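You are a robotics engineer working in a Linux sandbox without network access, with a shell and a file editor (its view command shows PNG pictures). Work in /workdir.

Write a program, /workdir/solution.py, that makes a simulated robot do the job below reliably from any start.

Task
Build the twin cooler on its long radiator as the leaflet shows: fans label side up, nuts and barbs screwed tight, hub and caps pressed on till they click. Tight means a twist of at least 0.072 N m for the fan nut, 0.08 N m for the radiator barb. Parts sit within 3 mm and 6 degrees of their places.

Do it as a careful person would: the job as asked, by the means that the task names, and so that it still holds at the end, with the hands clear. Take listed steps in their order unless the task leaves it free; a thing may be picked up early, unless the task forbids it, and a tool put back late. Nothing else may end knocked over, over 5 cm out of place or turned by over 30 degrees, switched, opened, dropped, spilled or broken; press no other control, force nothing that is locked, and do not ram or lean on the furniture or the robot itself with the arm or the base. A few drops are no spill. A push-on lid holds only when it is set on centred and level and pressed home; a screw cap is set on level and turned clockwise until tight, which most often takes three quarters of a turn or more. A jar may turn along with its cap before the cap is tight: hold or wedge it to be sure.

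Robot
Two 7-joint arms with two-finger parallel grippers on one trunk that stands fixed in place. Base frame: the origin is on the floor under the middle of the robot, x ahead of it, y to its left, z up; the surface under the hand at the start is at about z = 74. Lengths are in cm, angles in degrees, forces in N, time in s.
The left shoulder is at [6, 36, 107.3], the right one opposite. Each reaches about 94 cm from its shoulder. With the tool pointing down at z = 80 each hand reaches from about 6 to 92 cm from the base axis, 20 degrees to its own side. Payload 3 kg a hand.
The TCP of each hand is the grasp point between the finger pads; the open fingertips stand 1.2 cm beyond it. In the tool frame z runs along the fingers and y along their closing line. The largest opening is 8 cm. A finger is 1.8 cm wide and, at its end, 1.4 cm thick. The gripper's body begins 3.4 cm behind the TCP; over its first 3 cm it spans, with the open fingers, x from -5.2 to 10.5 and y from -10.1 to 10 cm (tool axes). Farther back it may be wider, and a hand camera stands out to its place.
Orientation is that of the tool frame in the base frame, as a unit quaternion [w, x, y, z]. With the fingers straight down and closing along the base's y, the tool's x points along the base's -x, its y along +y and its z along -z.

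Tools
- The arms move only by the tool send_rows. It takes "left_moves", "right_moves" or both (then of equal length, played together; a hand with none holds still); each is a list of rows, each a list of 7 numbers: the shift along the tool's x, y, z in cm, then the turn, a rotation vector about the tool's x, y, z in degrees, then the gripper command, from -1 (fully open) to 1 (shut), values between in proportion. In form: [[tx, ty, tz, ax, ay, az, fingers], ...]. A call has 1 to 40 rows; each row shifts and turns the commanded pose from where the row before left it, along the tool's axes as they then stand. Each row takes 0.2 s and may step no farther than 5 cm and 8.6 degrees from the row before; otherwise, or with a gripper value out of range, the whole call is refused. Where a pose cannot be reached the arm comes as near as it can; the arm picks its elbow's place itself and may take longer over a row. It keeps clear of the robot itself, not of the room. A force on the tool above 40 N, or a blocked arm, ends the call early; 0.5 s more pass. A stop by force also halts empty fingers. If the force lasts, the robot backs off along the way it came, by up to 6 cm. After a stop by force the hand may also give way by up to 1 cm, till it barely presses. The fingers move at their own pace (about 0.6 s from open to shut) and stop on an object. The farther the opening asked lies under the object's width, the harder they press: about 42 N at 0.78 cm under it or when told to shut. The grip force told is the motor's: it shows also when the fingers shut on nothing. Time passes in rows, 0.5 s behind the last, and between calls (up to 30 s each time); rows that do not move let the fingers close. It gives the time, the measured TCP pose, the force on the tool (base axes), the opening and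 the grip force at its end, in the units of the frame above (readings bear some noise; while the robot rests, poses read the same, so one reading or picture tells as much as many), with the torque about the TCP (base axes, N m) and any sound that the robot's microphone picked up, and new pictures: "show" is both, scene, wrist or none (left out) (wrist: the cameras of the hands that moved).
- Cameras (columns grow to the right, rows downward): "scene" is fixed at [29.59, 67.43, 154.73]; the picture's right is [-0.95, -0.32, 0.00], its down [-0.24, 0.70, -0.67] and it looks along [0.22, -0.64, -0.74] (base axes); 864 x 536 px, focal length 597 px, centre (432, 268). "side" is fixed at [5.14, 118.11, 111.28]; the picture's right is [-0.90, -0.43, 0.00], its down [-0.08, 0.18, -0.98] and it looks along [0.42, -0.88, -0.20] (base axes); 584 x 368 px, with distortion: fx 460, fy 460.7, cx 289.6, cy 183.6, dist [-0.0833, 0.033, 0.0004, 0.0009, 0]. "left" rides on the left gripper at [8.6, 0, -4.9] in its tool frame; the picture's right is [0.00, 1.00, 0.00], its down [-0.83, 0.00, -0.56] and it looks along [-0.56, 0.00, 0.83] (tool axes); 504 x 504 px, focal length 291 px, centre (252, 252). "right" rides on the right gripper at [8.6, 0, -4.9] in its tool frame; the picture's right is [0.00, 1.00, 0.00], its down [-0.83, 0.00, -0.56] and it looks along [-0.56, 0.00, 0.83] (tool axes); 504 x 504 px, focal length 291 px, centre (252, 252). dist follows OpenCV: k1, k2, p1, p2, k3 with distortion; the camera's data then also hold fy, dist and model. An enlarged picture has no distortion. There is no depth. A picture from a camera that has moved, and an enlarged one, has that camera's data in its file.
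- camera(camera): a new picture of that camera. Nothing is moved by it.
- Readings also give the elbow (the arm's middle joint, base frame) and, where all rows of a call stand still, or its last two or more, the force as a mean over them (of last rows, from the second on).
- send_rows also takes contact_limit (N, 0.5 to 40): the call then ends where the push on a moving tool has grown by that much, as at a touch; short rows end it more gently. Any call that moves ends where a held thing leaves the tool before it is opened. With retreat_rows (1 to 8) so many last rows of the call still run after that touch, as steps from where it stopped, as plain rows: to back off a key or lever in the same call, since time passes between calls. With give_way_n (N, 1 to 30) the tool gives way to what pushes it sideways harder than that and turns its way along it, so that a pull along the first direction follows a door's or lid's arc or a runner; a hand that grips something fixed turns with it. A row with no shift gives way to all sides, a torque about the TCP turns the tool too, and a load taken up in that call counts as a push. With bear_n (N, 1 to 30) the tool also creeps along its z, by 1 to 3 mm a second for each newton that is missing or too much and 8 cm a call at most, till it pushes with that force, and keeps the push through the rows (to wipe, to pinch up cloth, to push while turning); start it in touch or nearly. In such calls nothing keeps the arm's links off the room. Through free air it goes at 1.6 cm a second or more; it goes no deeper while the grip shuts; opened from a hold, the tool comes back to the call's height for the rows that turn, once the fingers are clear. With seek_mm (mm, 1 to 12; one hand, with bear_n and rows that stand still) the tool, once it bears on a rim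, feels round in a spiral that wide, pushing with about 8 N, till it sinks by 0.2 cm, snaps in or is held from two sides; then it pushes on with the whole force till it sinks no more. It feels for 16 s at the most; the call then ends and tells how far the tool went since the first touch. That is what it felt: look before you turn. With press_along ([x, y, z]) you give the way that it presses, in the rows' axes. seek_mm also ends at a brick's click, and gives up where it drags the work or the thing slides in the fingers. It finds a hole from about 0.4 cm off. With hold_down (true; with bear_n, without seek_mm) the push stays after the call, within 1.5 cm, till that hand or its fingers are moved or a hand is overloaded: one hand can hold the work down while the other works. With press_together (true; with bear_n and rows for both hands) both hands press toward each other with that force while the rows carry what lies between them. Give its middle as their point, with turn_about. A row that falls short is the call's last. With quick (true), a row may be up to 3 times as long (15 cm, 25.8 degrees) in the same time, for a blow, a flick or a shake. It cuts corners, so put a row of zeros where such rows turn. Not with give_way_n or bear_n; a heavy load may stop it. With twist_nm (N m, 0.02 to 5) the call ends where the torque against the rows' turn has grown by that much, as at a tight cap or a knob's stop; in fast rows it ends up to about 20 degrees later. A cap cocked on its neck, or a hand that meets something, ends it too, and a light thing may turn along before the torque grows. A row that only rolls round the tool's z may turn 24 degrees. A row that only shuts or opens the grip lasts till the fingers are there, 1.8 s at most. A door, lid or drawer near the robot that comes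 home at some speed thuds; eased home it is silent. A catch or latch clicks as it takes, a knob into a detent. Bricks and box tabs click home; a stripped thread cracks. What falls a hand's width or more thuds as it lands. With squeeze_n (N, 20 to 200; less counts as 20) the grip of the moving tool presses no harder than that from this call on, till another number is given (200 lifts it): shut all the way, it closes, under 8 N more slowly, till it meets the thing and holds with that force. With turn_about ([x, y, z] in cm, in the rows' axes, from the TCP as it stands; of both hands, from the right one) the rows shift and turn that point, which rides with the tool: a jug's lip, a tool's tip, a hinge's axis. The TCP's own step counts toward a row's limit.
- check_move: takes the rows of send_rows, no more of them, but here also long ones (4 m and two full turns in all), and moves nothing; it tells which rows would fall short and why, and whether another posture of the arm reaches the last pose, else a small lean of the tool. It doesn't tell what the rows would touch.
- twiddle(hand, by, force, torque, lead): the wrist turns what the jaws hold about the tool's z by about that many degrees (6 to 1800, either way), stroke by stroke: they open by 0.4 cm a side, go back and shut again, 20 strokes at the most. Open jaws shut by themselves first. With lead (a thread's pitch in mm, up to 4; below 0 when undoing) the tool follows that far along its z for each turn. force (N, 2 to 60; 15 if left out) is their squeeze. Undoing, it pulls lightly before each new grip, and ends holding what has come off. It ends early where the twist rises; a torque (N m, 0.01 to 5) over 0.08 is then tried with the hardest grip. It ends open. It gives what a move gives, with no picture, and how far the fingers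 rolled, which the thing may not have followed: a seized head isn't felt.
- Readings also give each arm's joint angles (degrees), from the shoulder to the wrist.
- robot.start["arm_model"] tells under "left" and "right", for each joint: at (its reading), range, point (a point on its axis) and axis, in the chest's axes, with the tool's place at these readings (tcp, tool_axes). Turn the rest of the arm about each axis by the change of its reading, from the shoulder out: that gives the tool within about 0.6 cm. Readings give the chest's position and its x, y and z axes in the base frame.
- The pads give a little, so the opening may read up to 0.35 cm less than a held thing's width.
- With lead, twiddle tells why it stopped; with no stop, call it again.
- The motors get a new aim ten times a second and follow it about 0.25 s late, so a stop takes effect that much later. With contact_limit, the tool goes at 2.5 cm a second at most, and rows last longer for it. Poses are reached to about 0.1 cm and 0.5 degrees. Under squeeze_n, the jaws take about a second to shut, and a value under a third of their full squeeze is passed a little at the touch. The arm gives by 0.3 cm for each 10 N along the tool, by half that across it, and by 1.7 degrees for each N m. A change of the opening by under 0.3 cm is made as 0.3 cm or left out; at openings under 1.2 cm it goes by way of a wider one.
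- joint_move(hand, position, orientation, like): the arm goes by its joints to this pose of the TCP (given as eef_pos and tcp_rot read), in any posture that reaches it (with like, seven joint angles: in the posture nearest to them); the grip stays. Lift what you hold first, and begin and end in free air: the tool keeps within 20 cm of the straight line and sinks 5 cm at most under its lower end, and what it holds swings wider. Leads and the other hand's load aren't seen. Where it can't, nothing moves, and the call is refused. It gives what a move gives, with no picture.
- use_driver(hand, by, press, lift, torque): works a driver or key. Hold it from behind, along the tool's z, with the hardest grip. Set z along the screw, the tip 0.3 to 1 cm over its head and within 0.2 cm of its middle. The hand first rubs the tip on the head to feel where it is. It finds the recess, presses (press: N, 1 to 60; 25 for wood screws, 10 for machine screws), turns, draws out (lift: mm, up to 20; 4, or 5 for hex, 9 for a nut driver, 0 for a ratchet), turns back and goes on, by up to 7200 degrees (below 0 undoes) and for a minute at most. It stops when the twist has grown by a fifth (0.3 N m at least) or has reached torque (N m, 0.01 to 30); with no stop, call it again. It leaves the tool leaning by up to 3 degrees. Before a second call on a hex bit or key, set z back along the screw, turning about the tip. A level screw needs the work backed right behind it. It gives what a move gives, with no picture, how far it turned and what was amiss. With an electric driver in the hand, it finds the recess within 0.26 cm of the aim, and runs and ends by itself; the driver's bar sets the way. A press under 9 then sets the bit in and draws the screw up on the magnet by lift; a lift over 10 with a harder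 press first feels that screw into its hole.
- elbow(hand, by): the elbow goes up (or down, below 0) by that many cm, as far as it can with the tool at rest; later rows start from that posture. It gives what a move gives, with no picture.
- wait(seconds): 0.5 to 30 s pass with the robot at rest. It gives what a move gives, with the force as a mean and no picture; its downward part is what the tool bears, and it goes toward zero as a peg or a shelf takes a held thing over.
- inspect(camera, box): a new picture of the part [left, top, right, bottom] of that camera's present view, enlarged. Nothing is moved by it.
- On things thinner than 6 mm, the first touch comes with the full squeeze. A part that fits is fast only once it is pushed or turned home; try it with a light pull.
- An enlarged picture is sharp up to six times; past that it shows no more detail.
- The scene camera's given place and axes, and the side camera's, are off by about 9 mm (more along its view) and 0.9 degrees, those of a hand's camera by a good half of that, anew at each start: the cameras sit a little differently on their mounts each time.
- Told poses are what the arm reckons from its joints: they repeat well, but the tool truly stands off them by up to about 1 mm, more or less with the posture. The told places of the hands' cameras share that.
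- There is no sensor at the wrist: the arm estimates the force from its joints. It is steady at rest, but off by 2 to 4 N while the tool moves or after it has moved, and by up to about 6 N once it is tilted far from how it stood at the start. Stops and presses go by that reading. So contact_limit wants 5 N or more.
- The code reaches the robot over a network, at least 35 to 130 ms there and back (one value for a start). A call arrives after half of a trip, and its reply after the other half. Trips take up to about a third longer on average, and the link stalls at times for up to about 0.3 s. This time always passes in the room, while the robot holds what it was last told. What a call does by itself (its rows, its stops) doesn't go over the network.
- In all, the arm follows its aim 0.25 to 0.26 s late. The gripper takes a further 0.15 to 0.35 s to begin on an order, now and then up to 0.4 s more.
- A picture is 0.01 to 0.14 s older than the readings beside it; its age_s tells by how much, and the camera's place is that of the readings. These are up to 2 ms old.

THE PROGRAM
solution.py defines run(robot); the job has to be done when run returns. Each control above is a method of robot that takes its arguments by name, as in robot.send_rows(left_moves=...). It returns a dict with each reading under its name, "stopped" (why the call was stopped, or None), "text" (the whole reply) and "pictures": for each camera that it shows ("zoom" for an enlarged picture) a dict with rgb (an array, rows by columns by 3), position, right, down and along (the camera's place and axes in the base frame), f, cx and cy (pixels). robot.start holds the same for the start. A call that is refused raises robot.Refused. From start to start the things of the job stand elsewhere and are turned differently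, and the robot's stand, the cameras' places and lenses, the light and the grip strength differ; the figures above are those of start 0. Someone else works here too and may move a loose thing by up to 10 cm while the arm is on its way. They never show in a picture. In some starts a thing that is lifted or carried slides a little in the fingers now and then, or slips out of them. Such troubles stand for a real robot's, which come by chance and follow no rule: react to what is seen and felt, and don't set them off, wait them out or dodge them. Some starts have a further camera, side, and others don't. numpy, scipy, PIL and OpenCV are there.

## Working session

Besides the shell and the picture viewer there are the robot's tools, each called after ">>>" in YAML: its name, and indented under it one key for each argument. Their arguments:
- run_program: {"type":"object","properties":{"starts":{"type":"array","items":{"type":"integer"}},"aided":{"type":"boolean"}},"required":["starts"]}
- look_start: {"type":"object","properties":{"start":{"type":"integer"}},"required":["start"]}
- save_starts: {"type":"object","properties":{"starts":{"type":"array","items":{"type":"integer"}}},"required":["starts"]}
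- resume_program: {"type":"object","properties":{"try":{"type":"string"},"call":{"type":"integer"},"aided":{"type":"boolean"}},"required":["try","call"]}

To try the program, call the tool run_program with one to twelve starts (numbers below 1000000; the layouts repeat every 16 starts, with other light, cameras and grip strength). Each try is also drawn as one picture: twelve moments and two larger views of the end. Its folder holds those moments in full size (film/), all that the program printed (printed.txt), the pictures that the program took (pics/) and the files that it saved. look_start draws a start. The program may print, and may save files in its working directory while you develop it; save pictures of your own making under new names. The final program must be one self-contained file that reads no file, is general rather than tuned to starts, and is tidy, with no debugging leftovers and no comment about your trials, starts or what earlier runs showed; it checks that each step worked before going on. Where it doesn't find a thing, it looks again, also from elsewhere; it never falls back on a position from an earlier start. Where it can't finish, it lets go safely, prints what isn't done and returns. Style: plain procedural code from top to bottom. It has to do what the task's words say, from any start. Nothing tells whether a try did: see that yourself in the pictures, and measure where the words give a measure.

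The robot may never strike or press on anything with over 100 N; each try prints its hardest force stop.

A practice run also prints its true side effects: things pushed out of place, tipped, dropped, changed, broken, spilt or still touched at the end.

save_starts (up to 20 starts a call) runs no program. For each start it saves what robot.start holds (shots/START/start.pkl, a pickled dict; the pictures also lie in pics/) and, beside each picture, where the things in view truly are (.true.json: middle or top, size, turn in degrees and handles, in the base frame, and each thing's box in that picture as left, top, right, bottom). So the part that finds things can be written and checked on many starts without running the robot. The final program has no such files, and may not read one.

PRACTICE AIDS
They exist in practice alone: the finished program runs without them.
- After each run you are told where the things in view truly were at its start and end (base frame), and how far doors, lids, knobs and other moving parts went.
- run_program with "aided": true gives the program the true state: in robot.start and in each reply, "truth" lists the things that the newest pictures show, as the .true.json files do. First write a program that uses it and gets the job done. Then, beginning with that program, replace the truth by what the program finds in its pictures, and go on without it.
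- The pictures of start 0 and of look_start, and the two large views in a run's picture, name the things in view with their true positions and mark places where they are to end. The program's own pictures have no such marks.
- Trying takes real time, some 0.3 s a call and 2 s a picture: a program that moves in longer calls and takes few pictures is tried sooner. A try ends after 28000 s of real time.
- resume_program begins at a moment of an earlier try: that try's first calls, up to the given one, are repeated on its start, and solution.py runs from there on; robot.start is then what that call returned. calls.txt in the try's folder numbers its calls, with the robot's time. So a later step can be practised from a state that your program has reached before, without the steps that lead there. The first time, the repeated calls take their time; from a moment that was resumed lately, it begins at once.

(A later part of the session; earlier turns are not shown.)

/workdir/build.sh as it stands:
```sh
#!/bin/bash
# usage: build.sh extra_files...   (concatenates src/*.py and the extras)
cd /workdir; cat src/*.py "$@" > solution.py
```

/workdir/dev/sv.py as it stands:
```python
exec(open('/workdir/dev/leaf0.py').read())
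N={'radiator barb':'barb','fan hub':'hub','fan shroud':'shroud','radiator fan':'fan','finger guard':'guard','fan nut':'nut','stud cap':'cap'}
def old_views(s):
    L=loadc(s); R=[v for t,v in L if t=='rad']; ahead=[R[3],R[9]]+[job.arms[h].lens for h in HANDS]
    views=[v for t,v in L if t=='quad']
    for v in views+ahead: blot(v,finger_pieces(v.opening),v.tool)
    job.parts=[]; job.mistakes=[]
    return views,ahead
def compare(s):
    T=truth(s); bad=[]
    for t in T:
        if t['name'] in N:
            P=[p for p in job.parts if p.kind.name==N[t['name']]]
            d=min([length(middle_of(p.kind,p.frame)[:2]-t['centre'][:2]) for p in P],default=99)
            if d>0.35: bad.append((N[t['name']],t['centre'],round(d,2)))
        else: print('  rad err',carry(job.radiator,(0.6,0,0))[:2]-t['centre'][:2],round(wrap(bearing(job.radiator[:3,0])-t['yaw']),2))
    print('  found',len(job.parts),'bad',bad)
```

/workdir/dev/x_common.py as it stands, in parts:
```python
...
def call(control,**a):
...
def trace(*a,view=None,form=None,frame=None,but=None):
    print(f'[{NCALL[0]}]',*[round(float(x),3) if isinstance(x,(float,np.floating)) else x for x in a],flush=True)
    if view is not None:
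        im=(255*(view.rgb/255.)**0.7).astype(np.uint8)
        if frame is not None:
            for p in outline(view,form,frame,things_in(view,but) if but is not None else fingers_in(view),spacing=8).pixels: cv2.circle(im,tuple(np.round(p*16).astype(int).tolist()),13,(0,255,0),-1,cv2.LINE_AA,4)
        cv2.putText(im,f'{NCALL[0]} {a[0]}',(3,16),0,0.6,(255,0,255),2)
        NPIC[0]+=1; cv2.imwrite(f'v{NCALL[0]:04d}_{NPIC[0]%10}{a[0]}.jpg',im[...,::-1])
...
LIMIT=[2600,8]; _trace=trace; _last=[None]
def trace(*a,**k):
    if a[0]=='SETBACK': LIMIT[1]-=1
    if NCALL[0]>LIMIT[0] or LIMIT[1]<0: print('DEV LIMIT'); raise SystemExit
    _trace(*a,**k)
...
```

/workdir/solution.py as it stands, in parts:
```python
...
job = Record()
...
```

```bash
cd /workdir; cat src/h_handle.py
```

```text
# ---------------------------------------------------------------- taking and setting down

PAD_OUTLINE = np.array([(x * side, 0, z) for x, z in ((0.9, -0.5), (0.9, 1.0), (0.72, 1.2)) for side in (-1, 1)])
TILT_RANGE = (-31, 47)


def grip_choice(stance, span, cost, use, room=1.0):
    """use: "fit" if the part can be fitted from this grip, "turn" if stood up, "shift" or "pry" if only moved."""
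    return Record(stance=np.array(stance, float), span=span, width=span + room, cost=cost, use=use)


def pinch(point, yaw, tilt, lowest, roll=0.0):
    """The stance that has the pads' middle over a point and their lowest corner at a height."""
    frame = tool_pose((0, 0, 0, yaw, tilt, roll))
    x, y, _ = point - carry(frame, (0, 0, 0.4))
    return np.array([x, y, lowest - carry(frame, PAD_OUTLINE)[:, 2].min(), yaw, tilt, roll])


def off_table(stance, width):
    """The stance, raised if the fingers would graze the table."""
    return raised(stance, max(0, TABLE + 0.1 - carry(tool_pose(stance), spread_fingers(width))[:, 2].min()))


def standing_grips(kind, frame):
    """Grips on a part that stands upright or nearly so."""
    if kind is SHROUD:
        spots = [(heading(side) * 5.65, side + flip) for side in range(0, 360, 90) for flip in (90, 270)]
    else:
        turns = {"fan": range(0, 360, 90), "hub": (90, 270)}.get(kind.name, range(0, 360, 15))
        spots = [(np.zeros(3), turn) for turn in turns]
    choices = []
    for point, turn in spots:
        for tilt in (0, 12, -12, 24, -24, 36):
            stance = off_table(stance_of(frame @ tool_pose(pinch(point, turn, tilt, kind.foot)), 0), kind.span + 1.2)
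            use = "shift" if tilt or (kind is GUARD and turn not in DIAGONALS) else "fit"
            choices.append(grip_choice(stance, kind.span, abs(tilt) / 20, use, 1.15 if kind is SHROUD else 1))
    return choices


def lying_grips(kind, frame):
    """Grips on a small part that lies on its side or stands on its head."""
    axis, choices, on_head = frame[:3, 2], [], lean(frame) > 150
    waist, middle = carry(frame, (0, 0, kind.waist)), middle_of(kind, frame)
    floor = max(TABLE, carry(frame, kind.hull)[:, 2].min() if on_head else waist[2] - kind.radius)
    if kind is HUB:
        sides, span = [frame[:3, 1], -frame[:3, 1]], 4.4
    else:
        sides, span = [heading(bearing(axis) + turn) for turn in (range(0, 360, 30) if on_head else (90, 270))], kind.span
    for side in sides:
        for tilt in (*TILT_RANGE, TILT_RANGE[0] + 6, TILT_RANGE[1] - 6):
            for gap in (0.12, 0.3, 0.5):
                stance = pinch(middle, bearing(side) - 90, tilt, floor + gap, np.degrees(np.arcsin(side[2])))
                tool = tool_pose(stance)
                if not on_head:
                    stance[:3] += (kind.heel - ((carry(tool, PAD_OUTLINE) - frame[:3, 3]) @ axis).min()) * axis
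                if (on_head or tool[:3, 2] @ axis < -0.2) and gap < kind.radius - 0.2:
                    choices.append(grip_choice(stance, span, 2 * gap + 0.5 * (tilt not in TILT_RANGE), "turn"))
    for turn in (0, 90, 180, 270) if not on_head else ():
        endwise = turn % 180 > 0
        for skew in (0, -12, 12, -24, 24):
            for tilt in (0, 15, -15, 30, -30, 45):
                for gap in (0.12, 0.3, 0.5):
                    stance = pinch(middle if endwise else waist, bearing(sides[0]) - 90 + turn + skew, tilt, floor + gap)
                    if kind is HUB and not endwise:
                        stance[:3] += 0.5 * axis
                    cost = abs(tilt) / 30 + abs(skew) / 8 + 2 * gap + 0.7 * (endwise and kind is not HUB)
                    if gap < kind.radius - 0.2 and (abs(skew) < 20 or kind is not HUB):
                        choices.append(grip_choice(stance, kind.height if endwise else span, cost, "shift", 1 + abs(skew) / 24))
    return choices


def awkward_grips(kind, frame):
    """Leaning, skew and off-centre grips that get a small part out of a tight spot."""
    dice, count = np.random.default_rng(0), 9000
    stances = dice.uniform((0, 0, 0, 0, -45, -14), (0, 0, 0, 360, 62, 14), (count, 6))
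    spots = dice.uniform((-0.5, -3, 0.3), (0.5, 3, 1.0), (count, 3))
    stances[::2, 5], spots[1::2, 1] = 0, 0
    turns = tool_pose(stances)[:, :3, :3]
    stances[:, :3] = middle_of(kind, frame) - (turns @ spots[..., None])[..., 0]
    spans = np.ptp(turns[:, :, 1] @ carry(frame, kind.hull).T, axis=1)
    rooms = 0.9 + 2 * np.abs(spots[:, 1])
    skews = np.abs(wrap(stances[:, 3] - bearing(frame[:3, 1 if kind is HUB else 2]), 90)) * (kind is HUB or 40 < lean(frame) < 150)
    costs = 2 + np.abs(stances[:, 4:] / (45, 10)).sum(1) + np.abs(spots * (1.5, 0.6, 1.5)).sum(1) + skews / (10 if kind is HUB else 25)
    return [grip_choice(stance, span, cost, "pry", room) for stance, span, cost, room in zip(stances, spans, costs, rooms)
            if span + room <= 8]


def grips(hand, choices, floor):
    """Those of some grips that are in reach and clear, the best first."""
    stances = unwound(hand, np.reshape([choice.stance for choice in choices], (-1, 6)))
    widths = np.array([choice.width for choice in choices])
    costs = strain(hand, stances, widths, floor)
    good = np.flatnonzero(np.isfinite(costs))
    costs[good] += 0.3 * strain(hand, [cruising(hand, stance) for stance in stances[good]], widths[good], floor)
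    found = []
    for index in np.flatnonzero(np.isfinite(costs)):
        snags = sum(hand == other and apart(stances[index], spot) < 0.6 for other, spot in job.snags)
        found.append(Record(**{**vars(choices[index]), "hand": hand, "stance": stances[index],
                               "cost": choices[index].cost + costs[index] + 3 * snags}))
    return sorted(found, key=lambda choice: choice.cost)


def apart(stance, other):
    return length((stance - other) * [1, 1, 1, 0.05, 0.05, 0])


def best_grip(kind, frame, floor, fitters, favourite=None, tiers=3):
    """The grip that brings a part to its seat soonest, or None. Its steps: how often the part is set down before.

    tiers: 1 leaves out the grips that only move it."""
    small, found = kind.period != 90, []
    upright = lean(frame) < 40 or not small
    choices = standing_grips(kind, frame) if upright else lying_grips(kind, frame)
    for uses in (["fit", "turn"], ["shift"], ["pry"])[:tiers]:
        choices = awkward_grips(kind, frame) if small and "pry" in uses else choices
        for hand in HANDS:
            for choice in grips(hand, [choice for choice in choices if choice.use in uses], floor)[:1]:
                ready = choice.use == "fit" and hand in fitters
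                choice.steps = 0 if ready else 1 + (choice.use != "turn" and not upright) + (lean(frame) > 150)
                choice.cost += 4 * choice.steps + 0.7 * (hand not in fitters) - (hand == favourite)
                found.append(choice)
        if found and min(choice.cost - 4 * choice.steps for choice in found) < 3.5:
            break
    return min(found, key=lambda choice: choice.cost, default=None)


def take(part, views, choice):
    """Grips a part that was just studied, and lifts it."""
    hand, kind = choice.hand, part.kind
    arm = job.arms[hand]
    job.snags.append((hand, choice.stance))
    travel(hand, raised(choice.stance, np.ptp(carry(part.frame, kind.hull)[:, 2]) + 1.8), choice.width + 1.5)
    view = look(hand) if kind.period == 90 else zoom_on(hand, part)
    _, frame = fit_loose([*views, view], part, part.frame, 0.2)
    frame, score = refine([view], kind.form, frame, [0.03, 0.03, 0.02, 0.05, 0.05, 0.5], 0.1, lambda view: things_in(view, part))
    trace("hover", choice.use, choice.stance, score, six(inverse(part.frame) @ frame), view=view, form=kind.form, frame=frame)
    if score < 0.7 * kind.least:
        lose(part)
    shift = middle_of(kind, frame) - middle_of(kind, part.frame)
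    stance, part.frame = choice.stance + [*shift, 0, 0, 0], frame
    glide(hand, stance + [*(1.4 * frame[:3, 2] if kind.period == 90 else (kind.radius + 0.6) * UP), 0, 0, 0], width=choice.width)
    move(hand, stance, contact_limit=7)
    if tool_now(hand)[2, 3] > stance[2] + 0.3:
        part.sure = False
        raise Setback(f"the fingers did not get down beside the {kind.name}")
    set_fingers(hand, 0)
    trace("shut", opening(hand), choice.span, tool_now(hand)[:3, 3] - stance[:3])
    narrowest = min(choice.span, kind.span) if choice.use in ("shift", "pry") else choice.span
    if not max(0.08, narrowest - 0.45) < opening(hand) < choice.span + 0.5:
        set_fingers(hand, choice.width)
        job.misses.append((kind, middle_of(kind, frame)))
        if part.astray and doubt(kind, middle_of(kind, frame)) < 0.5:
            lose(part)
        raise Setback(f"the {kind.name} was not gripped")
    tool = look(hand).tool
    part.grip, part.frame, part.astray, part.searches = inverse(tool) @ frame, None, False, 0
    arm.held, arm.held_width = part, opening(hand)
    centre_in_grip(part, choice)
    feel_grip(hand, 0.08)
    glide(hand, raised(arm.stance, 1.5))
    job.snags.pop()


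def centre_in_grip(part, choice):
    """Allows for the closing fingers pushing the part to their middle."""
    if part.kind is SHROUD:
        part.grip[1, 3] = np.sign(part.grip[1, 3]) * 5.83
    else:
        part.grip[1, 3] -= middle_of(part.kind, part.grip)[1]


def let_go(hand, room=1.0):
    arm = job.arms[hand]
    part = arm.held
    part.frame, part.sure, arm.held = tool_now(hand) @ part.grip, False, None
    set_fingers(hand, max(1.3, arm.held_width + room))
    move(hand, raised(arm.stance, part.kind.height + 1.5))


def rest_attitudes(hand, stand_up):
    """The tool's tilts and rolls that bring the held part near to standing, or else to lying level."""
    tool, part = tool_now(hand), job.arms[hand].held
    axis = (tool @ part.grip)[:3, 2]
    goal = UP if stand_up or axis[2] > 0.75 else unit(axis * [1, 1, 0])
    if axis @ goal < -0.8:
        return [(TILT_RANGE[int(job.arms[hand].stance[4] < 0)] * share, 0) for share in (1, 0.85)]
    tilt, roll = stance_of(pose(turn=Rotation.align_vectors(goal, axis)[0].as_rotvec(degrees=True)) @ tool, 0)[4:]
    return sorted({(np.clip(tilt, TILT_RANGE[0] + ease, TILT_RANGE[1] - ease), roll) for ease in (0, 4, 8)},
                  key=lambda attitude: abs(attitude[0] - tilt))


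def rest_stances(hand, tilt, roll, fitters, floor):
    """Stances that set the held part on a free spot of the table, and their costs."""
    arm = job.arms[hand]
    kind, grip, width = arm.held.kind, arm.held.grip, opening(hand) + 1.2
    spots = corners(np.arange(24, 76, 2.0), np.arange(-60, 52, 2.0), (TABLE,))
    room = cv2.distanceTransform((floor.bare < TABLE + 0.05).astype(np.uint8), cv2.DIST_L2, 5)[cells(spots)] * CELL
    reach = [length((spots - shoulder(other))[:, :2]) for other in fitters or HANDS]
    costs = np.maximum(0, np.abs(np.array(reach) - 54) - 12).min(0) / 5 + length(spots - arm.stance[:3]) / 25
    costs += np.maximum(0, kind.radius + 4 - room) / 2
    costs[~on_table(spots, kind.radius + 4.5) | (room < kind.radius + 0.8)] = np.inf
    order = [index for index in np.argsort(costs)[:130] if np.isfinite(costs[index])]
    stances, totals = [np.zeros((0, 6))], [np.zeros(0)]
    for yaw in range(0, 360, 20):
        tool = tool_pose((0, 0, 0, yaw, tilt, roll))
        frame, tips = tool @ grip, carry(tool, spread_fingers(width))[:, 2].min()
        offset = np.array([*middle_of(kind, frame)[:2], min(carry(frame, kind.hull)[:, 2].min(), tips - 0.05)])
        footprint = carry(frame, kind.skin) - offset
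        clear = [index for index in order if floor.wide[cells(spots[index] + footprint)].max() < TABLE + 0.05]
        stances.append(unwound(hand, np.column_stack([spots[clear] - offset, np.tile([yaw, tilt, roll], (len(clear), 1))])))
        totals.append(costs[clear] + np.abs(stances[-1][:, 3] - arm.stance[3]) / 150)
    stances, totals = np.vstack(stances), np.concatenate(totals)
    return stances, totals + strain(hand, stances, width, floor)


def next_cost(kind, frame, floor, fitters):
    """The cost of taking a part again from a pose, even if it rolls or turns a little as it is let go."""
    middle, worst = middle_of(kind, frame), 0
    roll = 1.8 * np.cross(frame[:3, 2], UP) if lean(frame) > 40 else np.array([0.3, 0.3, 0])
    for way, turn in ((0, 0), (1, 12), (-1, -12), (1, -12), (-1, 12))[:5 if lean(frame) > 40 else 3]:
        moved = pose(middle + way * roll, UP * turn * (1 if lean(frame) > 40 else 0.3)) @ pose(-middle) @ frame
        then = best_grip(kind, moved, floor, fitters, tiers=1)
        if then is None:
            return 14 if way else 25
        worst = max(worst, then.cost)
    return worst


def resting_place(hand, fitters, stand_up):
    """The stance that sets the held part down where it can best be taken again."""
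    part, floor, found = job.arms[hand].held, ground(), []
    for rank, (tilt, roll) in enumerate(rest_attitudes(hand, stand_up)):
        stances, costs = rest_stances(hand, tilt, roll, fitters, floor)
        for _ in range(45):
            if not np.isfinite(costs).any():
                break
            stance, cost = stances[costs.argmin()], costs.min()
            costs += 2 * np.exp(-np.square(length((stances - stance) * [0.16, 0.16, 0, 0.02, 0, 0])))
            if np.isfinite(strain(hand, [cruising(hand, stance)], opening(hand), floor)[0]):
                frame = set_level(part.kind, tool_pose(stance) @ part.grip)[0]
                then = next_cost(part.kind, frame, floor, fitters)
                found.append((cost + rank + then + 4 * sum(apart(stance, spot) < 3 for spot in part.rests), stance))
                if found[-1][0] - cost - rank < 2 + 4.5 * (lean(frame) > 40):
                    return min(found, key=lambda place: place[0])[1]
    if not found:
        raise Setback(f"there is no room to set the {part.kind.name} down")
    return min(found, key=lambda place: place[0])[1]


def put_down(hand, fitters, stand_up=False):
    part = job.arms[hand].held
    stance = resting_place(hand, fitters, stand_up)
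    part.rests.append(stance)
    travel(hand, raised(stance, 1.8))
    feel_grip(hand)
    stance = raised(stance, TABLE - 0.04 - carry(tool_pose(stance) @ part.grip, part.kind.hull)[:, 2].min())
    stance = off_table(stance, opening(hand) + 1.4)
    reply = move(hand, stance, contact_limit=6)
    trace("set", stance, bool(reply["stopped"]), reply[hand + "_ft_force"], lean(tool_now(hand) @ part.grip))
    check_hold(hand)
    let_go(hand, 1.4)
    part.frame = set_level(part.kind, part.frame)[0]


def loose_parts(kind):
    """The parts of a kind that wait to be fitted. Those that were lost are looked for, near by at first."""
    def waiting():
        return [part for part in job.parts if part.kind is kind and part.seat is None]

    for part in waiting():
        if part.frame is None and (part.searches > 2 or not search_near(part, part.last_seen)):
            job.parts, job.stale = [other for other in job.parts if other is not part], True
    if job.stale or not waiting():
        survey()
        for end in (-8, 8):
            part = new_part(kind)
            if sum(other.kind is kind for other in job.parts) < kind.count and search_near(part, carry(job.radiator, (end, 0, 0))):
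                job.parts.append(part)
    if not waiting() or (kind.period == 90 and sum(other.kind is kind for other in job.parts) < kind.count):
        job.stale = True
        raise Setback(f"a {kind.name} was not found")
    return waiting()


def fetch(kind, seat):
    """Gets a part of a kind into a hand that can fit it on a seat, standing it up or handing it over on the way."""
    for _ in range(8):
        loose = loose_parts(kind)
        fitters = hands_for(kind, seat, ground(*loose))
        if not fitters:
            job.stale = True
            raise Setback(f"the {kind.name}'s place is out of reach")
        choices = [best_grip(kind, part.frame, ground(part), fitters) for part in loose]
        costs = [(choice.cost if choice else 30 + 40 * part.sure) - 15 * part.astray
                 + length((part.frame - job.radiator @ seat)[:3, 3]) / 25 for part, choice in zip(loose, choices)]
        part, choice = loose[np.argmin(costs)], choices[np.argmin(costs)]
        hand = choice.hand if choice else min(HANDS, key=lambda hand: viewpoint(hand, part.frame[:3, 3], 16)[1])
        views = study(hand, part)
        choice = best_grip(kind, part.frame, ground(part), fitters, hand)
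        trace("plan", kind.name, fitters, hand, choice and (choice.hand, choice.use, choice.steps, round(choice.cost, 2)))
        if choice is None and all(other.sure for other in loose) and not any(choices):
            job.stale = True
            raise Setback(f"no {kind.name} can be gripped")
        if choice is not None and choice.hand == hand:
            take(part, views, choice)
            if choice.steps == 0:
                return hand
            put_down(hand, fitters, choice.use == "turn")
    raise Setback(f"the {kind.name} could not be got ready")
```

```bash
cd /workdir; cat src/i_fit.py
```

```text
# ---------------------------------------------------------------- fitting the parts

def seatings(hand, kind, seat, grip, floor):
    """The ways round in which a held part can go on its seat, the best first, each with its stance.

    arc: how far the hand can turn clockwise from there."""
    turns = np.arange(0, 360, kind.period or 10)
    seats = [seat @ flat(0, 0, 0, turn) for turn in turns]
    stances = unwound(hand, [stance_of(job.radiator @ way @ inverse(grip), 0) for way in seats])
    width = kind.span + 1.0
    costs = strain(hand, stances, width, floor)
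    arcs = np.array([10 * np.argmin(np.append(np.isfinite(np.roll(costs[::-1], index + 1)), False)) - 10 for index in range(len(turns))])
    costs += 0.3 * strain(hand, stances + [0, 0, CRUISE - TABLE - seat[2, 3], 0, 0, 0], width, floor)
    if kind in (BARB, NUT):
        costs += np.where(arcs < 30, np.inf, np.maximum(0, 130 - arcs) / 25)
    if kind is FAN:
        costs += 2 * np.abs(np.sin(np.radians(stances[:, 3] - bearing(job.radiator[:3, 0]))))
    return [Record(seat=seats[index], stance=stances[index], arc=arcs[index])
            for index in np.argsort(costs) if np.isfinite(costs[index])]


def hands_for(kind, seat, floor):
    """The hands that can fit a part on a seat."""
    grip = inverse(tool_pose(standing_grips(kind, flat(0, 0, TABLE))[0].stance)) @ flat(0, 0, TABLE)
    return [hand for hand in HANDS if seatings(hand, kind, seat, grip, floor)]


def seat_stance(hand, seat):
    arm = job.arms[hand]
    return stance_of(job.radiator @ seat @ inverse(arm.held.grip), arm.stance[3])


def above_seat(hand, seat):
    """How high the held part is over its seat."""
    return (tool_now(hand) @ job.arms[hand].held.grip)[2, 3] - (job.radiator @ seat)[2, 3]


def approach(hand, seat):
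    """Brings the held part high over its seat, following the radiator if that was moved. Returns the way round."""
    part = job.arms[hand].held
    for _ in range(3):
        ways = seatings(hand, part.kind, seat, part.grip, ground())
        if not ways:
            break
        travel(hand, raised(cruising(hand, ways[0].stance), 1.0))
        feel_grip(hand)
        if measure_radiator(hand, seat):
            return ways[0]
        find_radiator()
    raise Setback(f"the {part.kind.name} could not be brought over its place")


def line_up(hand, seat, height):
    """Lowers the held part to a height over its seat and measures both again. Returns the stance that seats it."""
    glide(hand, raised(seat_stance(hand, seat), height), contact_limit=12)
    feel_grip(hand)
    if not measure_radiator(hand, seat):
        raise Setback("the radiator is not where it was")
    stance = seat_stance(hand, seat)
    glide(hand, raised(stance, height - 0.5))
    return stance


def set_on(hand, seat, height, force, entry):
    """Lowers the held part from a height till it bears less than entry over its seat, feeling round if it misses.

    Returns the stance that seats it, and the last reply."""
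    arm = job.arms[hand]
    for _ in range(4):
        stance = line_up(hand, seat, height)
        reply = move(hand, raised(stance, -0.4), contact_limit=force)
        check_hold(hand)
        trace("set on", arm.held.kind.name, above_seat(hand, seat), clicked(reply), reply[hand + "_ft_force"])
        if entry <= above_seat(hand, seat) < height - 0.7 and arm.held.kind is not SHROUD:
            reply = move(hand, arm.stance, bear_n=10, seek_mm=2.5)
            resync(hand)
            check_hold(hand)
            trace("sought", above_seat(hand, seat), arm.stance - stance, extra(reply)[2:])
            job.radiator = pose([*(arm.stance - stance)[:2], 0]) @ job.radiator
            stance = seat_stance(hand, seat)
        if above_seat(hand, seat) < entry:
            return stance, reply
    raise Setback(f"the {arm.held.kind.name} did not go on")


def clicked(reply):
    return any(line.startswith("heard") and ("snap" in line or "click" in line) for line in reply["text"].splitlines())


def slide_on(hand, way):
    """Lowers a shroud, fan or guard over the studs. Tells whether it then lies flat in its place."""
    part = job.arms[hand].held
    set_on(hand, way.seat, STUD_TOP - way.seat[2, 3] + 0.9, 9, 0.3)
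    let_go(hand)
    measure_radiator(hand, way.seat, 2)
    view, place = look(hand), job.radiator @ way.seat
    frame, score = refine([view], part.kind.form, place, [0.1, 0.1, 0.3, 2, 2, 1], 0.25, lambda view: things_in(view, part))
    miss = inverse(place) @ frame
    trace("fitted", part.kind.name, score, six(miss), view=view, form=part.kind.form, frame=frame)
    return score > 0.7 * part.kind.least and length(miss[:3, 3]) < 0.4 and lean(miss) < 2


def screw_on(hand, way):
    """Sets a barb in its port or a nut on its stud and turns it. Tells whether it got tight."""
    arm = job.arms[hand]
    pitch, turns = THREADS[arm.held.kind.name]
    stance, _ = set_on(hand, way.seat, 1.8, 6, 0.58)
    centred = np.r_[(job.radiator @ way.seat)[:2, 3], stance[2:4], 0, 0]
    stroke, turned, stops = int(np.clip(way.arc - 10, 30, 150)), 0.0, 0
    for _ in range(round(720 * turns / stroke) + 8):
        torque = 0.13 if turned < turns + 1.5 else 0.1
        reply = call("twiddle", hand=hand, by=stroke, force=25, torque=torque, lead=10 * pitch)
        resync(hand)
        arm.fingers = 1 - opening(hand) / 4
        turned += reply["fingers rolled"] / 360
        stops = stops + 1 if "torque asked for" in (reply["stopped"] or "") else 0
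        trace("twiddle", turned, reply["stopped"], reply["strokes"], arm.stance - centred, opening(hand))
        if opening(hand) < 1.0 or (stops > 1 and reply["fingers rolled"] < 25):
            break
        move(hand, raised(centred, pitch * max(0, turns - turned)), contact_limit=15)
    let_go(hand)
    return stops > 1 and turned > 0.6 * turns


def press_on(hand, way):
    """Presses the hub on its pins or a cap on its stud. Tells whether it clicked home."""
    stance, reply = set_on(hand, way.seat, 1.8, 6, 0.5)
    click = clicked(reply)
    for force in (24, 32, 32):
        if click and above_seat(hand, way.seat) < 0.15:
            break
        reply = move(hand, raised(stance, -1.2), contact_limit=force, step=0.2)
        click = click or clicked(reply)
        feel_grip(hand)
        trace("pressed", click, above_seat(hand, way.seat), reply[hand + "_ft_force"])
    home = above_seat(hand, way.seat) < (0.35 if click else 0.12)
    let_go(hand)
    return home


def fit(kind, seat, skill):
    hand = fetch(kind, seat)
    part = job.arms[hand].held
    way = approach(hand, seat)
    trace("way", hand, way.stance, way.arc)
    if not skill(hand, way):
        part.astray = True
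        raise Setback(f"the {kind.name} is not fast in its place")
    part.seat = way.seat


# ---------------------------------------------------------------- the job

THREADS = {"barb": (0.13, 3.0), "nut": (0.07, 6.0)}
STEPS = ((BARB, screw_on, [flat(*at, 3.22) for at in PORTS]),
         (HUB, press_on, [flat(-13.5, 0, 3.0)]),
         (SHROUD, slide_on, [flat(x, 0, 3.0) for x in (-6, 6)]),
         (FAN, slide_on, [flat(x, 0, 4.0) for x in (-6, 6)]),
         (GUARD, slide_on, [flat(x, 0, 6.5) for x in (-6, 6)]),
         (NUT, screw_on, [flat(*at, 6.65) for at in OUTER_STUDS]),
         (CAP, press_on, [flat(*at, 6.65) for at in INNER_STUDS]))


def filled(kind, seat):
    return any(part.kind is kind and part.seat is not None and length((part.seat - seat)[:3, 3]) < 0.1 for part in job.parts)


def attempt(action, *arguments):
    """Does something. Tells whether it went through, and prints why not."""
    try:
        action(*arguments)
    except (Setback, job.robot.Refused) as setback:
        trace("SETBACK", setback)
        return False
    return True


def free_hand(hand):
    """Lifts a hand out of whatever it is among, and sets down what it holds."""
    arm = job.arms[hand]
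    if not arm.parked:
        move(hand, cruising(hand, arm.stance), contact_limit=15)
    attempt(check_hold, hand)
    if arm.held is not None:
        put_down(hand, [])


def lower_and_let_go(hand):
    """Sets the held part down on whatever is under it."""
    stance = job.arms[hand].stance
    move(hand, raised(stance, TABLE - stance[2]), contact_limit=6)
    let_go(hand)


def build():
    """Fits all parts in the leaflet's order, with some tries for each. Ends at the first one that cannot be fitted."""
    for kind, skill, seats in STEPS:
        for seat in seats:
            for _ in range(12):
                if filled(kind, seat): break
                checkpoint("fit")
                if attempt(fit, kind, seat, skill):
                    break
                for hand in HANDS:
                    any(attempt(free_hand, hand) for _ in range(3))
                    if job.arms[hand].held is not None:
                        return
            else:
                return


def run(robot):
    wake(robot)
    build()
    for hand in HANDS:
        if job.arms[hand].held is not None:
            attempt(lower_and_let_go, hand)
    for hand in sorted(HANDS, key=lambda hand: job.arms[hand].parked):
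        attempt(park, hand)
    for kind, _, seats in STEPS:
        missing = sum(not filled(kind, seat) for seat in seats)
        if missing:
            print(f"Not done: {missing} of {len(seats)} of the {kind.name}s not fitted.")
```

```bash
cd /workdir; cat /tmp/t.py; cat /tmp/g2.py; cat dev/e3.py; cat dev/L.sh; cat dev/rm.py; ls runs | head -60; df -h /workdir | tail -1
```

```text
exec(open('/workdir/dev/rm.py').read())
ims=[]
for s in [int(a) for a in sys.argv[1:]]:
    room(s); print('start',s,end=''); t0=time.time()
    for p in job.parts: p.frame=set_level(p.kind,p.frame)[0]
    for kind,skill,seats in STEPS:
        out=[]
        for seat in seats:
            fitters=hands_for(kind,seat,ground(*[p for p in job.parts if p.kind is kind and p.seat is None])); loose=[p for p in job.parts if p.kind is kind and p.seat is None]
            if not loose: continue
            ch=[best_grip(kind,p.frame,ground(p),fitters) for p in loose]
            i=np.argmin([(c.cost if c else 99)+length((p.frame-job.radiator@seat)[:3,3])/25 for p,c in zip(loose,ch)]); c=ch[i]
            out.append(''.join(h[0] for h in fitters)+':'+(f'{c.hand[0]}{c.use[0]}{c.steps}/{c.cost-4*c.steps:.1f}' if c else 'NONE'+str(loose[i].frame[:2,3].round())))
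            if c and c.use=='pry': print('\n    PRY',kind.name,loose[i].frame[:2,3],c.stance,round(c.span,2),round(c.width,2))
            if not c:
                p=loose[i]; m=middle_of(kind,p.frame); ims.append(planmap(ground(),[m],(m[0]-15,m[0]+15,m[1]-15,m[1]+15),2)[:296,:296])
            loose[i].seat=seat
        print(' ',kind.name,*out,end=';')
    print(round(time.time()-t0))
if ims: sheet(ims,n=4)
exec(open('/workdir/dev/rm.py').read())
for f in sorted(glob.glob('runs/023_start1*/near_*'))+sorted(glob.glob('runs/02[4-9]*/near_*')):
    if not any(a in f for a in sys.argv[2:] or ['']): continue
    part,point,V,t=near_of(f); k=part.kind
    if (k.period==90)!=(sys.argv[1]=='p') or t is None: continue
    t0=time.time(); C=sorted((fallen_plates if k.period==90 else fallen_pieces)(V,part,point),key=lambda c:-c[0])
    print(f[13:-4],k.name,round(length((t-point)[:2])),round(time.time()-t0),[(round(float(s),2),round(float(length(middle_of(k,g)-t)),1),int(lean(g))) for s,g in C[:4]],flush=True)
LIMIT[:]=[470,14]
dice=np.random.default_rng(START)
PLATES=START%2==0
S={k.name:(k,sk,se) for k,sk,se in STEPS}
def fake_fit(hand,way):
    put_down(hand,[]); return True
if PLATES: STEPS=[(S[n][0],S[n][1],[S[n][2][START//2%2]]) for n in ('shroud','fan','guard')]
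elif START%4==1: STEPS=[S['hub'],(NUT,fake_fit,S['nut'][2][:1]),(CAP,fake_fit,S['cap'][2][:1])]
else: STEPS=[(CAP,fake_fit,S['cap'][2][:1]),(BARB,S['barb'][1],S['barb'][2][:1]),S['hub']]
DROPS={'shroud':1,'fan':1,'guard':1,'hub':1,'barb':1,'nut':1,'cap':1}
_swing=swing
def truths(kind):
    t=call('camera',camera='scene').get('truth') or []; items=t if isinstance(t,list) else t.get('things',t)
    return [(x['centre'],x['size'],x['yaw']) for x in items if x['name'].endswith(kind.name)]
def swing(hand,angles,stance=None):
    import sys
    arm=job.arms[hand]
    if arm.held is not None and stance is not None and DROPS[arm.held.kind.name]>0 and (sys._getframe(3).f_code.co_name=='approach' or dice.random()<0.3):
        DROPS[arm.held.kind.name]-=1
        f=dice.uniform(0.45,0.95); now=joints_now(hand)
        _swing(hand,now+f*(angles-now))
        set_fingers(hand,min(8,arm.held_width+1.5)); set_fingers(hand,0)
        trace('DROP',arm.held.kind.name,tool_now(hand)[:3,3],truths(arm.held.kind))
        check_hold(hand)
    return _swing(hand,angles,stance)
_line_up=line_up; OFF=[1]
def line_up(hand,seat,height):
    st=_line_up(hand,seat,height)
    k=job.arms[hand].held.kind
    if k in (HUB,BARB) and OFF[0]:
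        OFF[0]-=1; d=0.2*heading(dice.uniform(0,360)); trace('OFFSET',d); job.radiator=pose(d)@job.radiator; st=seat_stance(hand,seat); glide(hand,raised(st,height-0.5))
    return st
_note=note_search
def note_search(part,point,views,found):
    job.truth=truths(part.kind); trace('truth',job.truth); _note(part,point,views,found)
#!/bin/bash
# L.sh run from to [regex]
awk -v a=$2 -v b=$3 '{n=substr($1,2)+0} n>=a&&n<=b' /workdir/runs/$1*/log.txt | grep -E "${4:-.}" | grep -vE "checkpoint${5:+|$5}" | sed -E 's/np\.(float|int)64//g; s/ +/ /g; s/\[ /[/g; s/the twist at the wrist rose to the torque asked for/TQ/; s/([0-9]\.[0-9][0-9])[0-9]+/\1/g' | cut -c1-${W:-150}
exec(open('/workdir/dev/sv.py').read())
def room(s):
    r=Fake(); r.start=pickle.load(open(f'/workdir/shots/{s%16}/start.pkl','rb')); wake(r)
    job.radiator,job.corner,F,P=pickle.load(open(f'/workdir/dev/room{s}.pkl','rb'))
    if s in (11,13) and not os.path.exists(f'/workdir/dev/room{s}.new'): job.radiator=job.radiator@flat(1.2,0,0,180)
    job.fixtures=[([WALL],F[0]),(LEAFLET.solids,F[1])]+[(STRIPS[int(f[1,3]<job.radiator[1,3])].solids,f) for f in F[2:]]
    job.parts=[new_part(KINDS_[n],f) for n,f in P]
def why(hand,st,width,floor):
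    fr=tool_pose(st[None]); aw,_=postures(hand,st[None])
    return 'B%.1f F%.2f A%.1f'%(headroom(floor.wide,fr,BODY_POINTS)[0],headroom(floor.near,fr,spread_fingers(width))[0],aw[0])
def planmap(floor,marks=(),box=(25,100,-70,55),k=1):
    i0,j0=cells(np.array([box[0],box[2]],float)); i1,j1=cells(np.array([box[1],box[3]],float))
    h=floor.bare[i0:i1,j0:j1]-TABLE; im=np.dstack([255-np.clip(70*np.sqrt(h)+40*(h>0.01),0,255)]*3).astype(np.uint8)
    im=cv2.resize(im,None,fx=k,fy=k,interpolation=cv2.INTER_NEAREST)
    for p in marks: cv2.circle(im,(int((p[1]-box[2])/CELL*k),int((p[0]-box[0])/CELL*k)),12,(255,0,0),1)
    return im[::-1,::-1].copy()
def state(run,n=None):
    d=glob.glob(f'/workdir/runs/{run}*')[0]; fs=sorted(glob.glob(d+'/state_*.pkl')); f=[f for f in fs if n is None or int(f[-8:-4])<=n][-1]
    restore(Fake(),run,int(f[-8:-4])); return f
def survey_of(f):
    s=int(f.split('start')[-1].split('/')[0]); r=Fake(); r.start=pickle.load(open(f'/workdir/shots/{s%16}/start.pkl','rb')); wake(r)
    V,A,M=pickle.load(open(f,'rb')); un=lambda V:[Record(**{**v,'rgb':cv2.imdecode(v['rgb'],1),'held':None}) for v in V]; V,A=un(V),un(A)
    for h in M: job.arms[h].mount=M[h]
    for v in V+A: blot(v,finger_pieces(v.opening),v.tool)
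    return V,A
def save_room(s): pickle.dump((job.radiator,job.corner,[f for _,f in job.fixtures],[(p.kind.name,p.frame) for p in job.parts]),open(f'/workdir/dev/room{s}.pkl','wb')); open(f'/workdir/dev/room{s}.new','w')
def near_of(f):
    part,point,V,J=_U(open(f,'rb')).load(); vars(job).update(J)
    V=[Record(**{**v,'rgb':cv2.imdecode(v['rgb'],1),'held':None}) for v in V]
    for v in V: blot(v,finger_pieces(v.opening),v.tool)
    T=[np.array(t[0]) for t in getattr(job,'truth',[])]
    known=[middle_of(p.kind,place_of(p)) for p in job.parts if p is not part and place_of(p) is not None]
    T=[t for t in T if all(length(t-k)>1 for k in known)]
    return part,point,V,(min(T,key=lambda t:length(t-point)) if T else None)
import re
def studies(run,name):
    """yields (n, views, logged frame origin, lean) of the studies of a kind"""
    d=glob.glob(f'/workdir/runs/{run}*')[0]; L=open(d+'/log.txt').read().split('\n'); seen=set()
    zp=sorted(int(os.path.basename(f).split('_')[0]) for f in glob.glob(d+'/pics/*_zoom.json'))
    zs=[int(l.split()[0]) for l in open(d+'/calls.txt') if 'inspect' in l]; zp=dict(zip(zs,zp))
    for i,l in enumerate(L):
        m=re.match(r'\[(\d+)\] study '+name+r' (\S+) (?:[\d.]+ )?\[(.*)\] (\S+)',l)
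        if not m or m[1] in seen: continue
        seen.add(m[1]); n=int(m[1]); pl=[x for x in L[i:i+4] if ' plan ' in x]
        if not pl: continue
        hand=pl[0].split('] ')[2].split()[0]
        later=sorted(int(f[-8:-4]) for f in glob.glob(d+'/state_*.pkl')); c=[k for k in later if 0<k<=n] or later[1:2]
        if not c: continue
        state(run,c[-1]); job.reading={h+'_width':8 for h in HANDS}; job.parts=[]
        for a in job.arms.values(): a.held=None
        yield n,[view_from(hand,pic(run,zp[z])) for z in [z for z in zs if z<=n][-2:]],np.array(m[3].split(),float),float(m[4])
002_start0
003_start0
004_start0
005_start0
005_start16
006_start0
007_start0
007_start1
007_start11
007_start12
007_start13
007_start2
007_start3
007_start4
007_start5
007_start7
007_start8
007_start9
008_start0
009_start0
010_start16
011_start32
012_start32
013_start1
014_start1
015_start1
016_start10
016_start4
016_start6
017_start1
017_start6
018_start2
019_start14
019_start15
019_start5
019_start8
020_start8
021_start8
022_start17
022_start18
022_start19
022_start20
022_start22
022_start23
023_start112
023_start113
023_start114
023_start115
023_start117
023_start118
023_start119
023_start120
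023_start121
023_start122
/dev/vda        252G  5.1G   77G   7% /
```

```bash
cd /workdir; (timeout 500 python3 /tmp/t.py 0 3 > /tmp/t.out 2>&1 &) ; timeout 520 python3 /tmp/g2.py s 2>&1 | tail -40; cat /tmp/t.out
```

```text
t113/near_0089 hub 7 9 [(0.83, 0.1, 90), (0.83, 0.1, 90), (0.6, 0.1, 90), (0.6, 0.1, 90)]
t113/near_0283 nut 10 12 [(0.56, 0.1, 89), (0.38, 17.1, 107), (0.36, 13.4, 169), (0.23, 13.0, 113)]
t113/near_0434 cap 0 1 [(0.71, 0.2, 177)]
t115/near_0195 cap 0 1 [(0.82, 0.1, 90), (0.6, 0.1, 90)]
t115/near_0317 barb 2 15 [(0.21, 12.9, 90), (0.14, 15.1, 83), (0.12, 7.6, 90), (0.09, 1.7, 89)]
t115/near_0335 barb 13 13 [(0.17, 1.8, 89), (0.12, 21.8, 90), (0.11, 1.9, 90), (0.08, 13.9, 0)]
t115/near_0347 barb 4 14 [(0.36, 17.3, 88), (0.14, 9.3, 95), (0.14, 17.7, 98), (0.13, 17.5, 89)]
t117/near_0118 hub 0 4 [(1.13, 0.1, 0), (0.57, 0.6, 179), (0.56, 0.5, 0)]
t117/near_0222 nut 0 10 [(0.64, 0.0, 0), (0.35, 11.2, 90), (0.33, 0.5, 175), (0.32, 11.9, 89)]
t117/near_0276 cap 9 2 [(0.66, 12.6, 89), (0.5, 0.1, 89)]
t117/near_0370 cap 0 1 [(0.72, 0.1, 177)]
t119/near_0206 barb 8 15 [(0.66, 21.1, 90), (0.2, 13.8, 170), (0.19, 20.4, 74), (0.16, 5.4, 89)]
t119/near_0223 barb 11 15 [(0.43, 0.0, 90), (0.4, 14.1, 172), (0.26, 15.4, 89), (0.15, 12.7, 89)]
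t121/near_0118 hub 7 8 [(0.8, 0.2, 88), (0.8, 0.2, 88), (0.63, 0.2, 88), (0.57, 0.2, 88)]
t121/near_0264 nut 0 9 [(0.45, 14.5, 90), (0.31, 2.0, 90), (0.29, 6.9, 93), (0.27, 6.9, 87)]
start 0  barb lr:rt1/2.0 lr:rt2/1.0;  hub r:lt1/2.1;  shroud lr:lf0/0.1 lr:rf0/0.6;  fan lr:rf0/0.0 lr:rf0/0.7;  guard lr:rf0/1.1 lr:lf0/2.0;  nut r:lf1/1.8 lr:ls1/1.9 lr:lt2/0.3 lr:lt2/0.3;  cap lr:rt1/2.9 lr:rs2/2.2 lr:rs2/2.4 lr:rs2/5.6;6
start 3  barb lr:rt1/3.0 lr:rs2/0.6;  hub lr:ls2/1.7;  shroud lr:lf0/1.3 lr:lf0/1.6;  fan lr:rf0/0.0 lr:rf0/0.8;  guard lr:ls1/1.4 lr:rs1/1.6;  nut lr:lf0/0.8 lr:lt2/0.5 lr:lt2/0.3 lr:lt2/0.3;  cap lr:rs2/1.4 lr:rs2/2.3 lr:rs2/3.5 lr:rs2/3.4;8
```

```bash
cd /workdir; cat > dev/e4.py <<'EOF'
LIMIT[:]=[2300,16]
def all_truths():
    t=call('camera',camera='scene').get('truth') or []
    return t if isinstance(t,list) else t.get('things',t)
def truths(kind): return [(x['centre'],x['size'],x['yaw']) for x in all_truths() if x['name'].endswith(kind.name)]
_note=note_search
def note_search(part,point,views,found):
    job.truth=truths(part.kind); trace('truth',job.truth); _note(part,point,views,found)
_attempt=attempt
def attempt(action,*arguments):
    ok=_attempt(action,*arguments)
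    if not ok and action is fit:
        T=all_truths(); trace('TRUE',[(x['name'][-6:],x['centre'],x['yaw']) for x in T if x['name'].endswith((arguments[0].name,'radiator'))])
    return ok
EOF
./build.sh dev/x_common.py dev/e4.py; python3 -c "
import ast,sys; ast.parse(open('/workdir/solution.py').read())"; python3 -m pyflakes solution.py 2>/dev/null | head; cat /tmp/mon.txt | tail -3; ps aux | grep -c mon
```

```text
01:04 369 0.07
01:06 374 0.80
01:08 477 1.00
2
```

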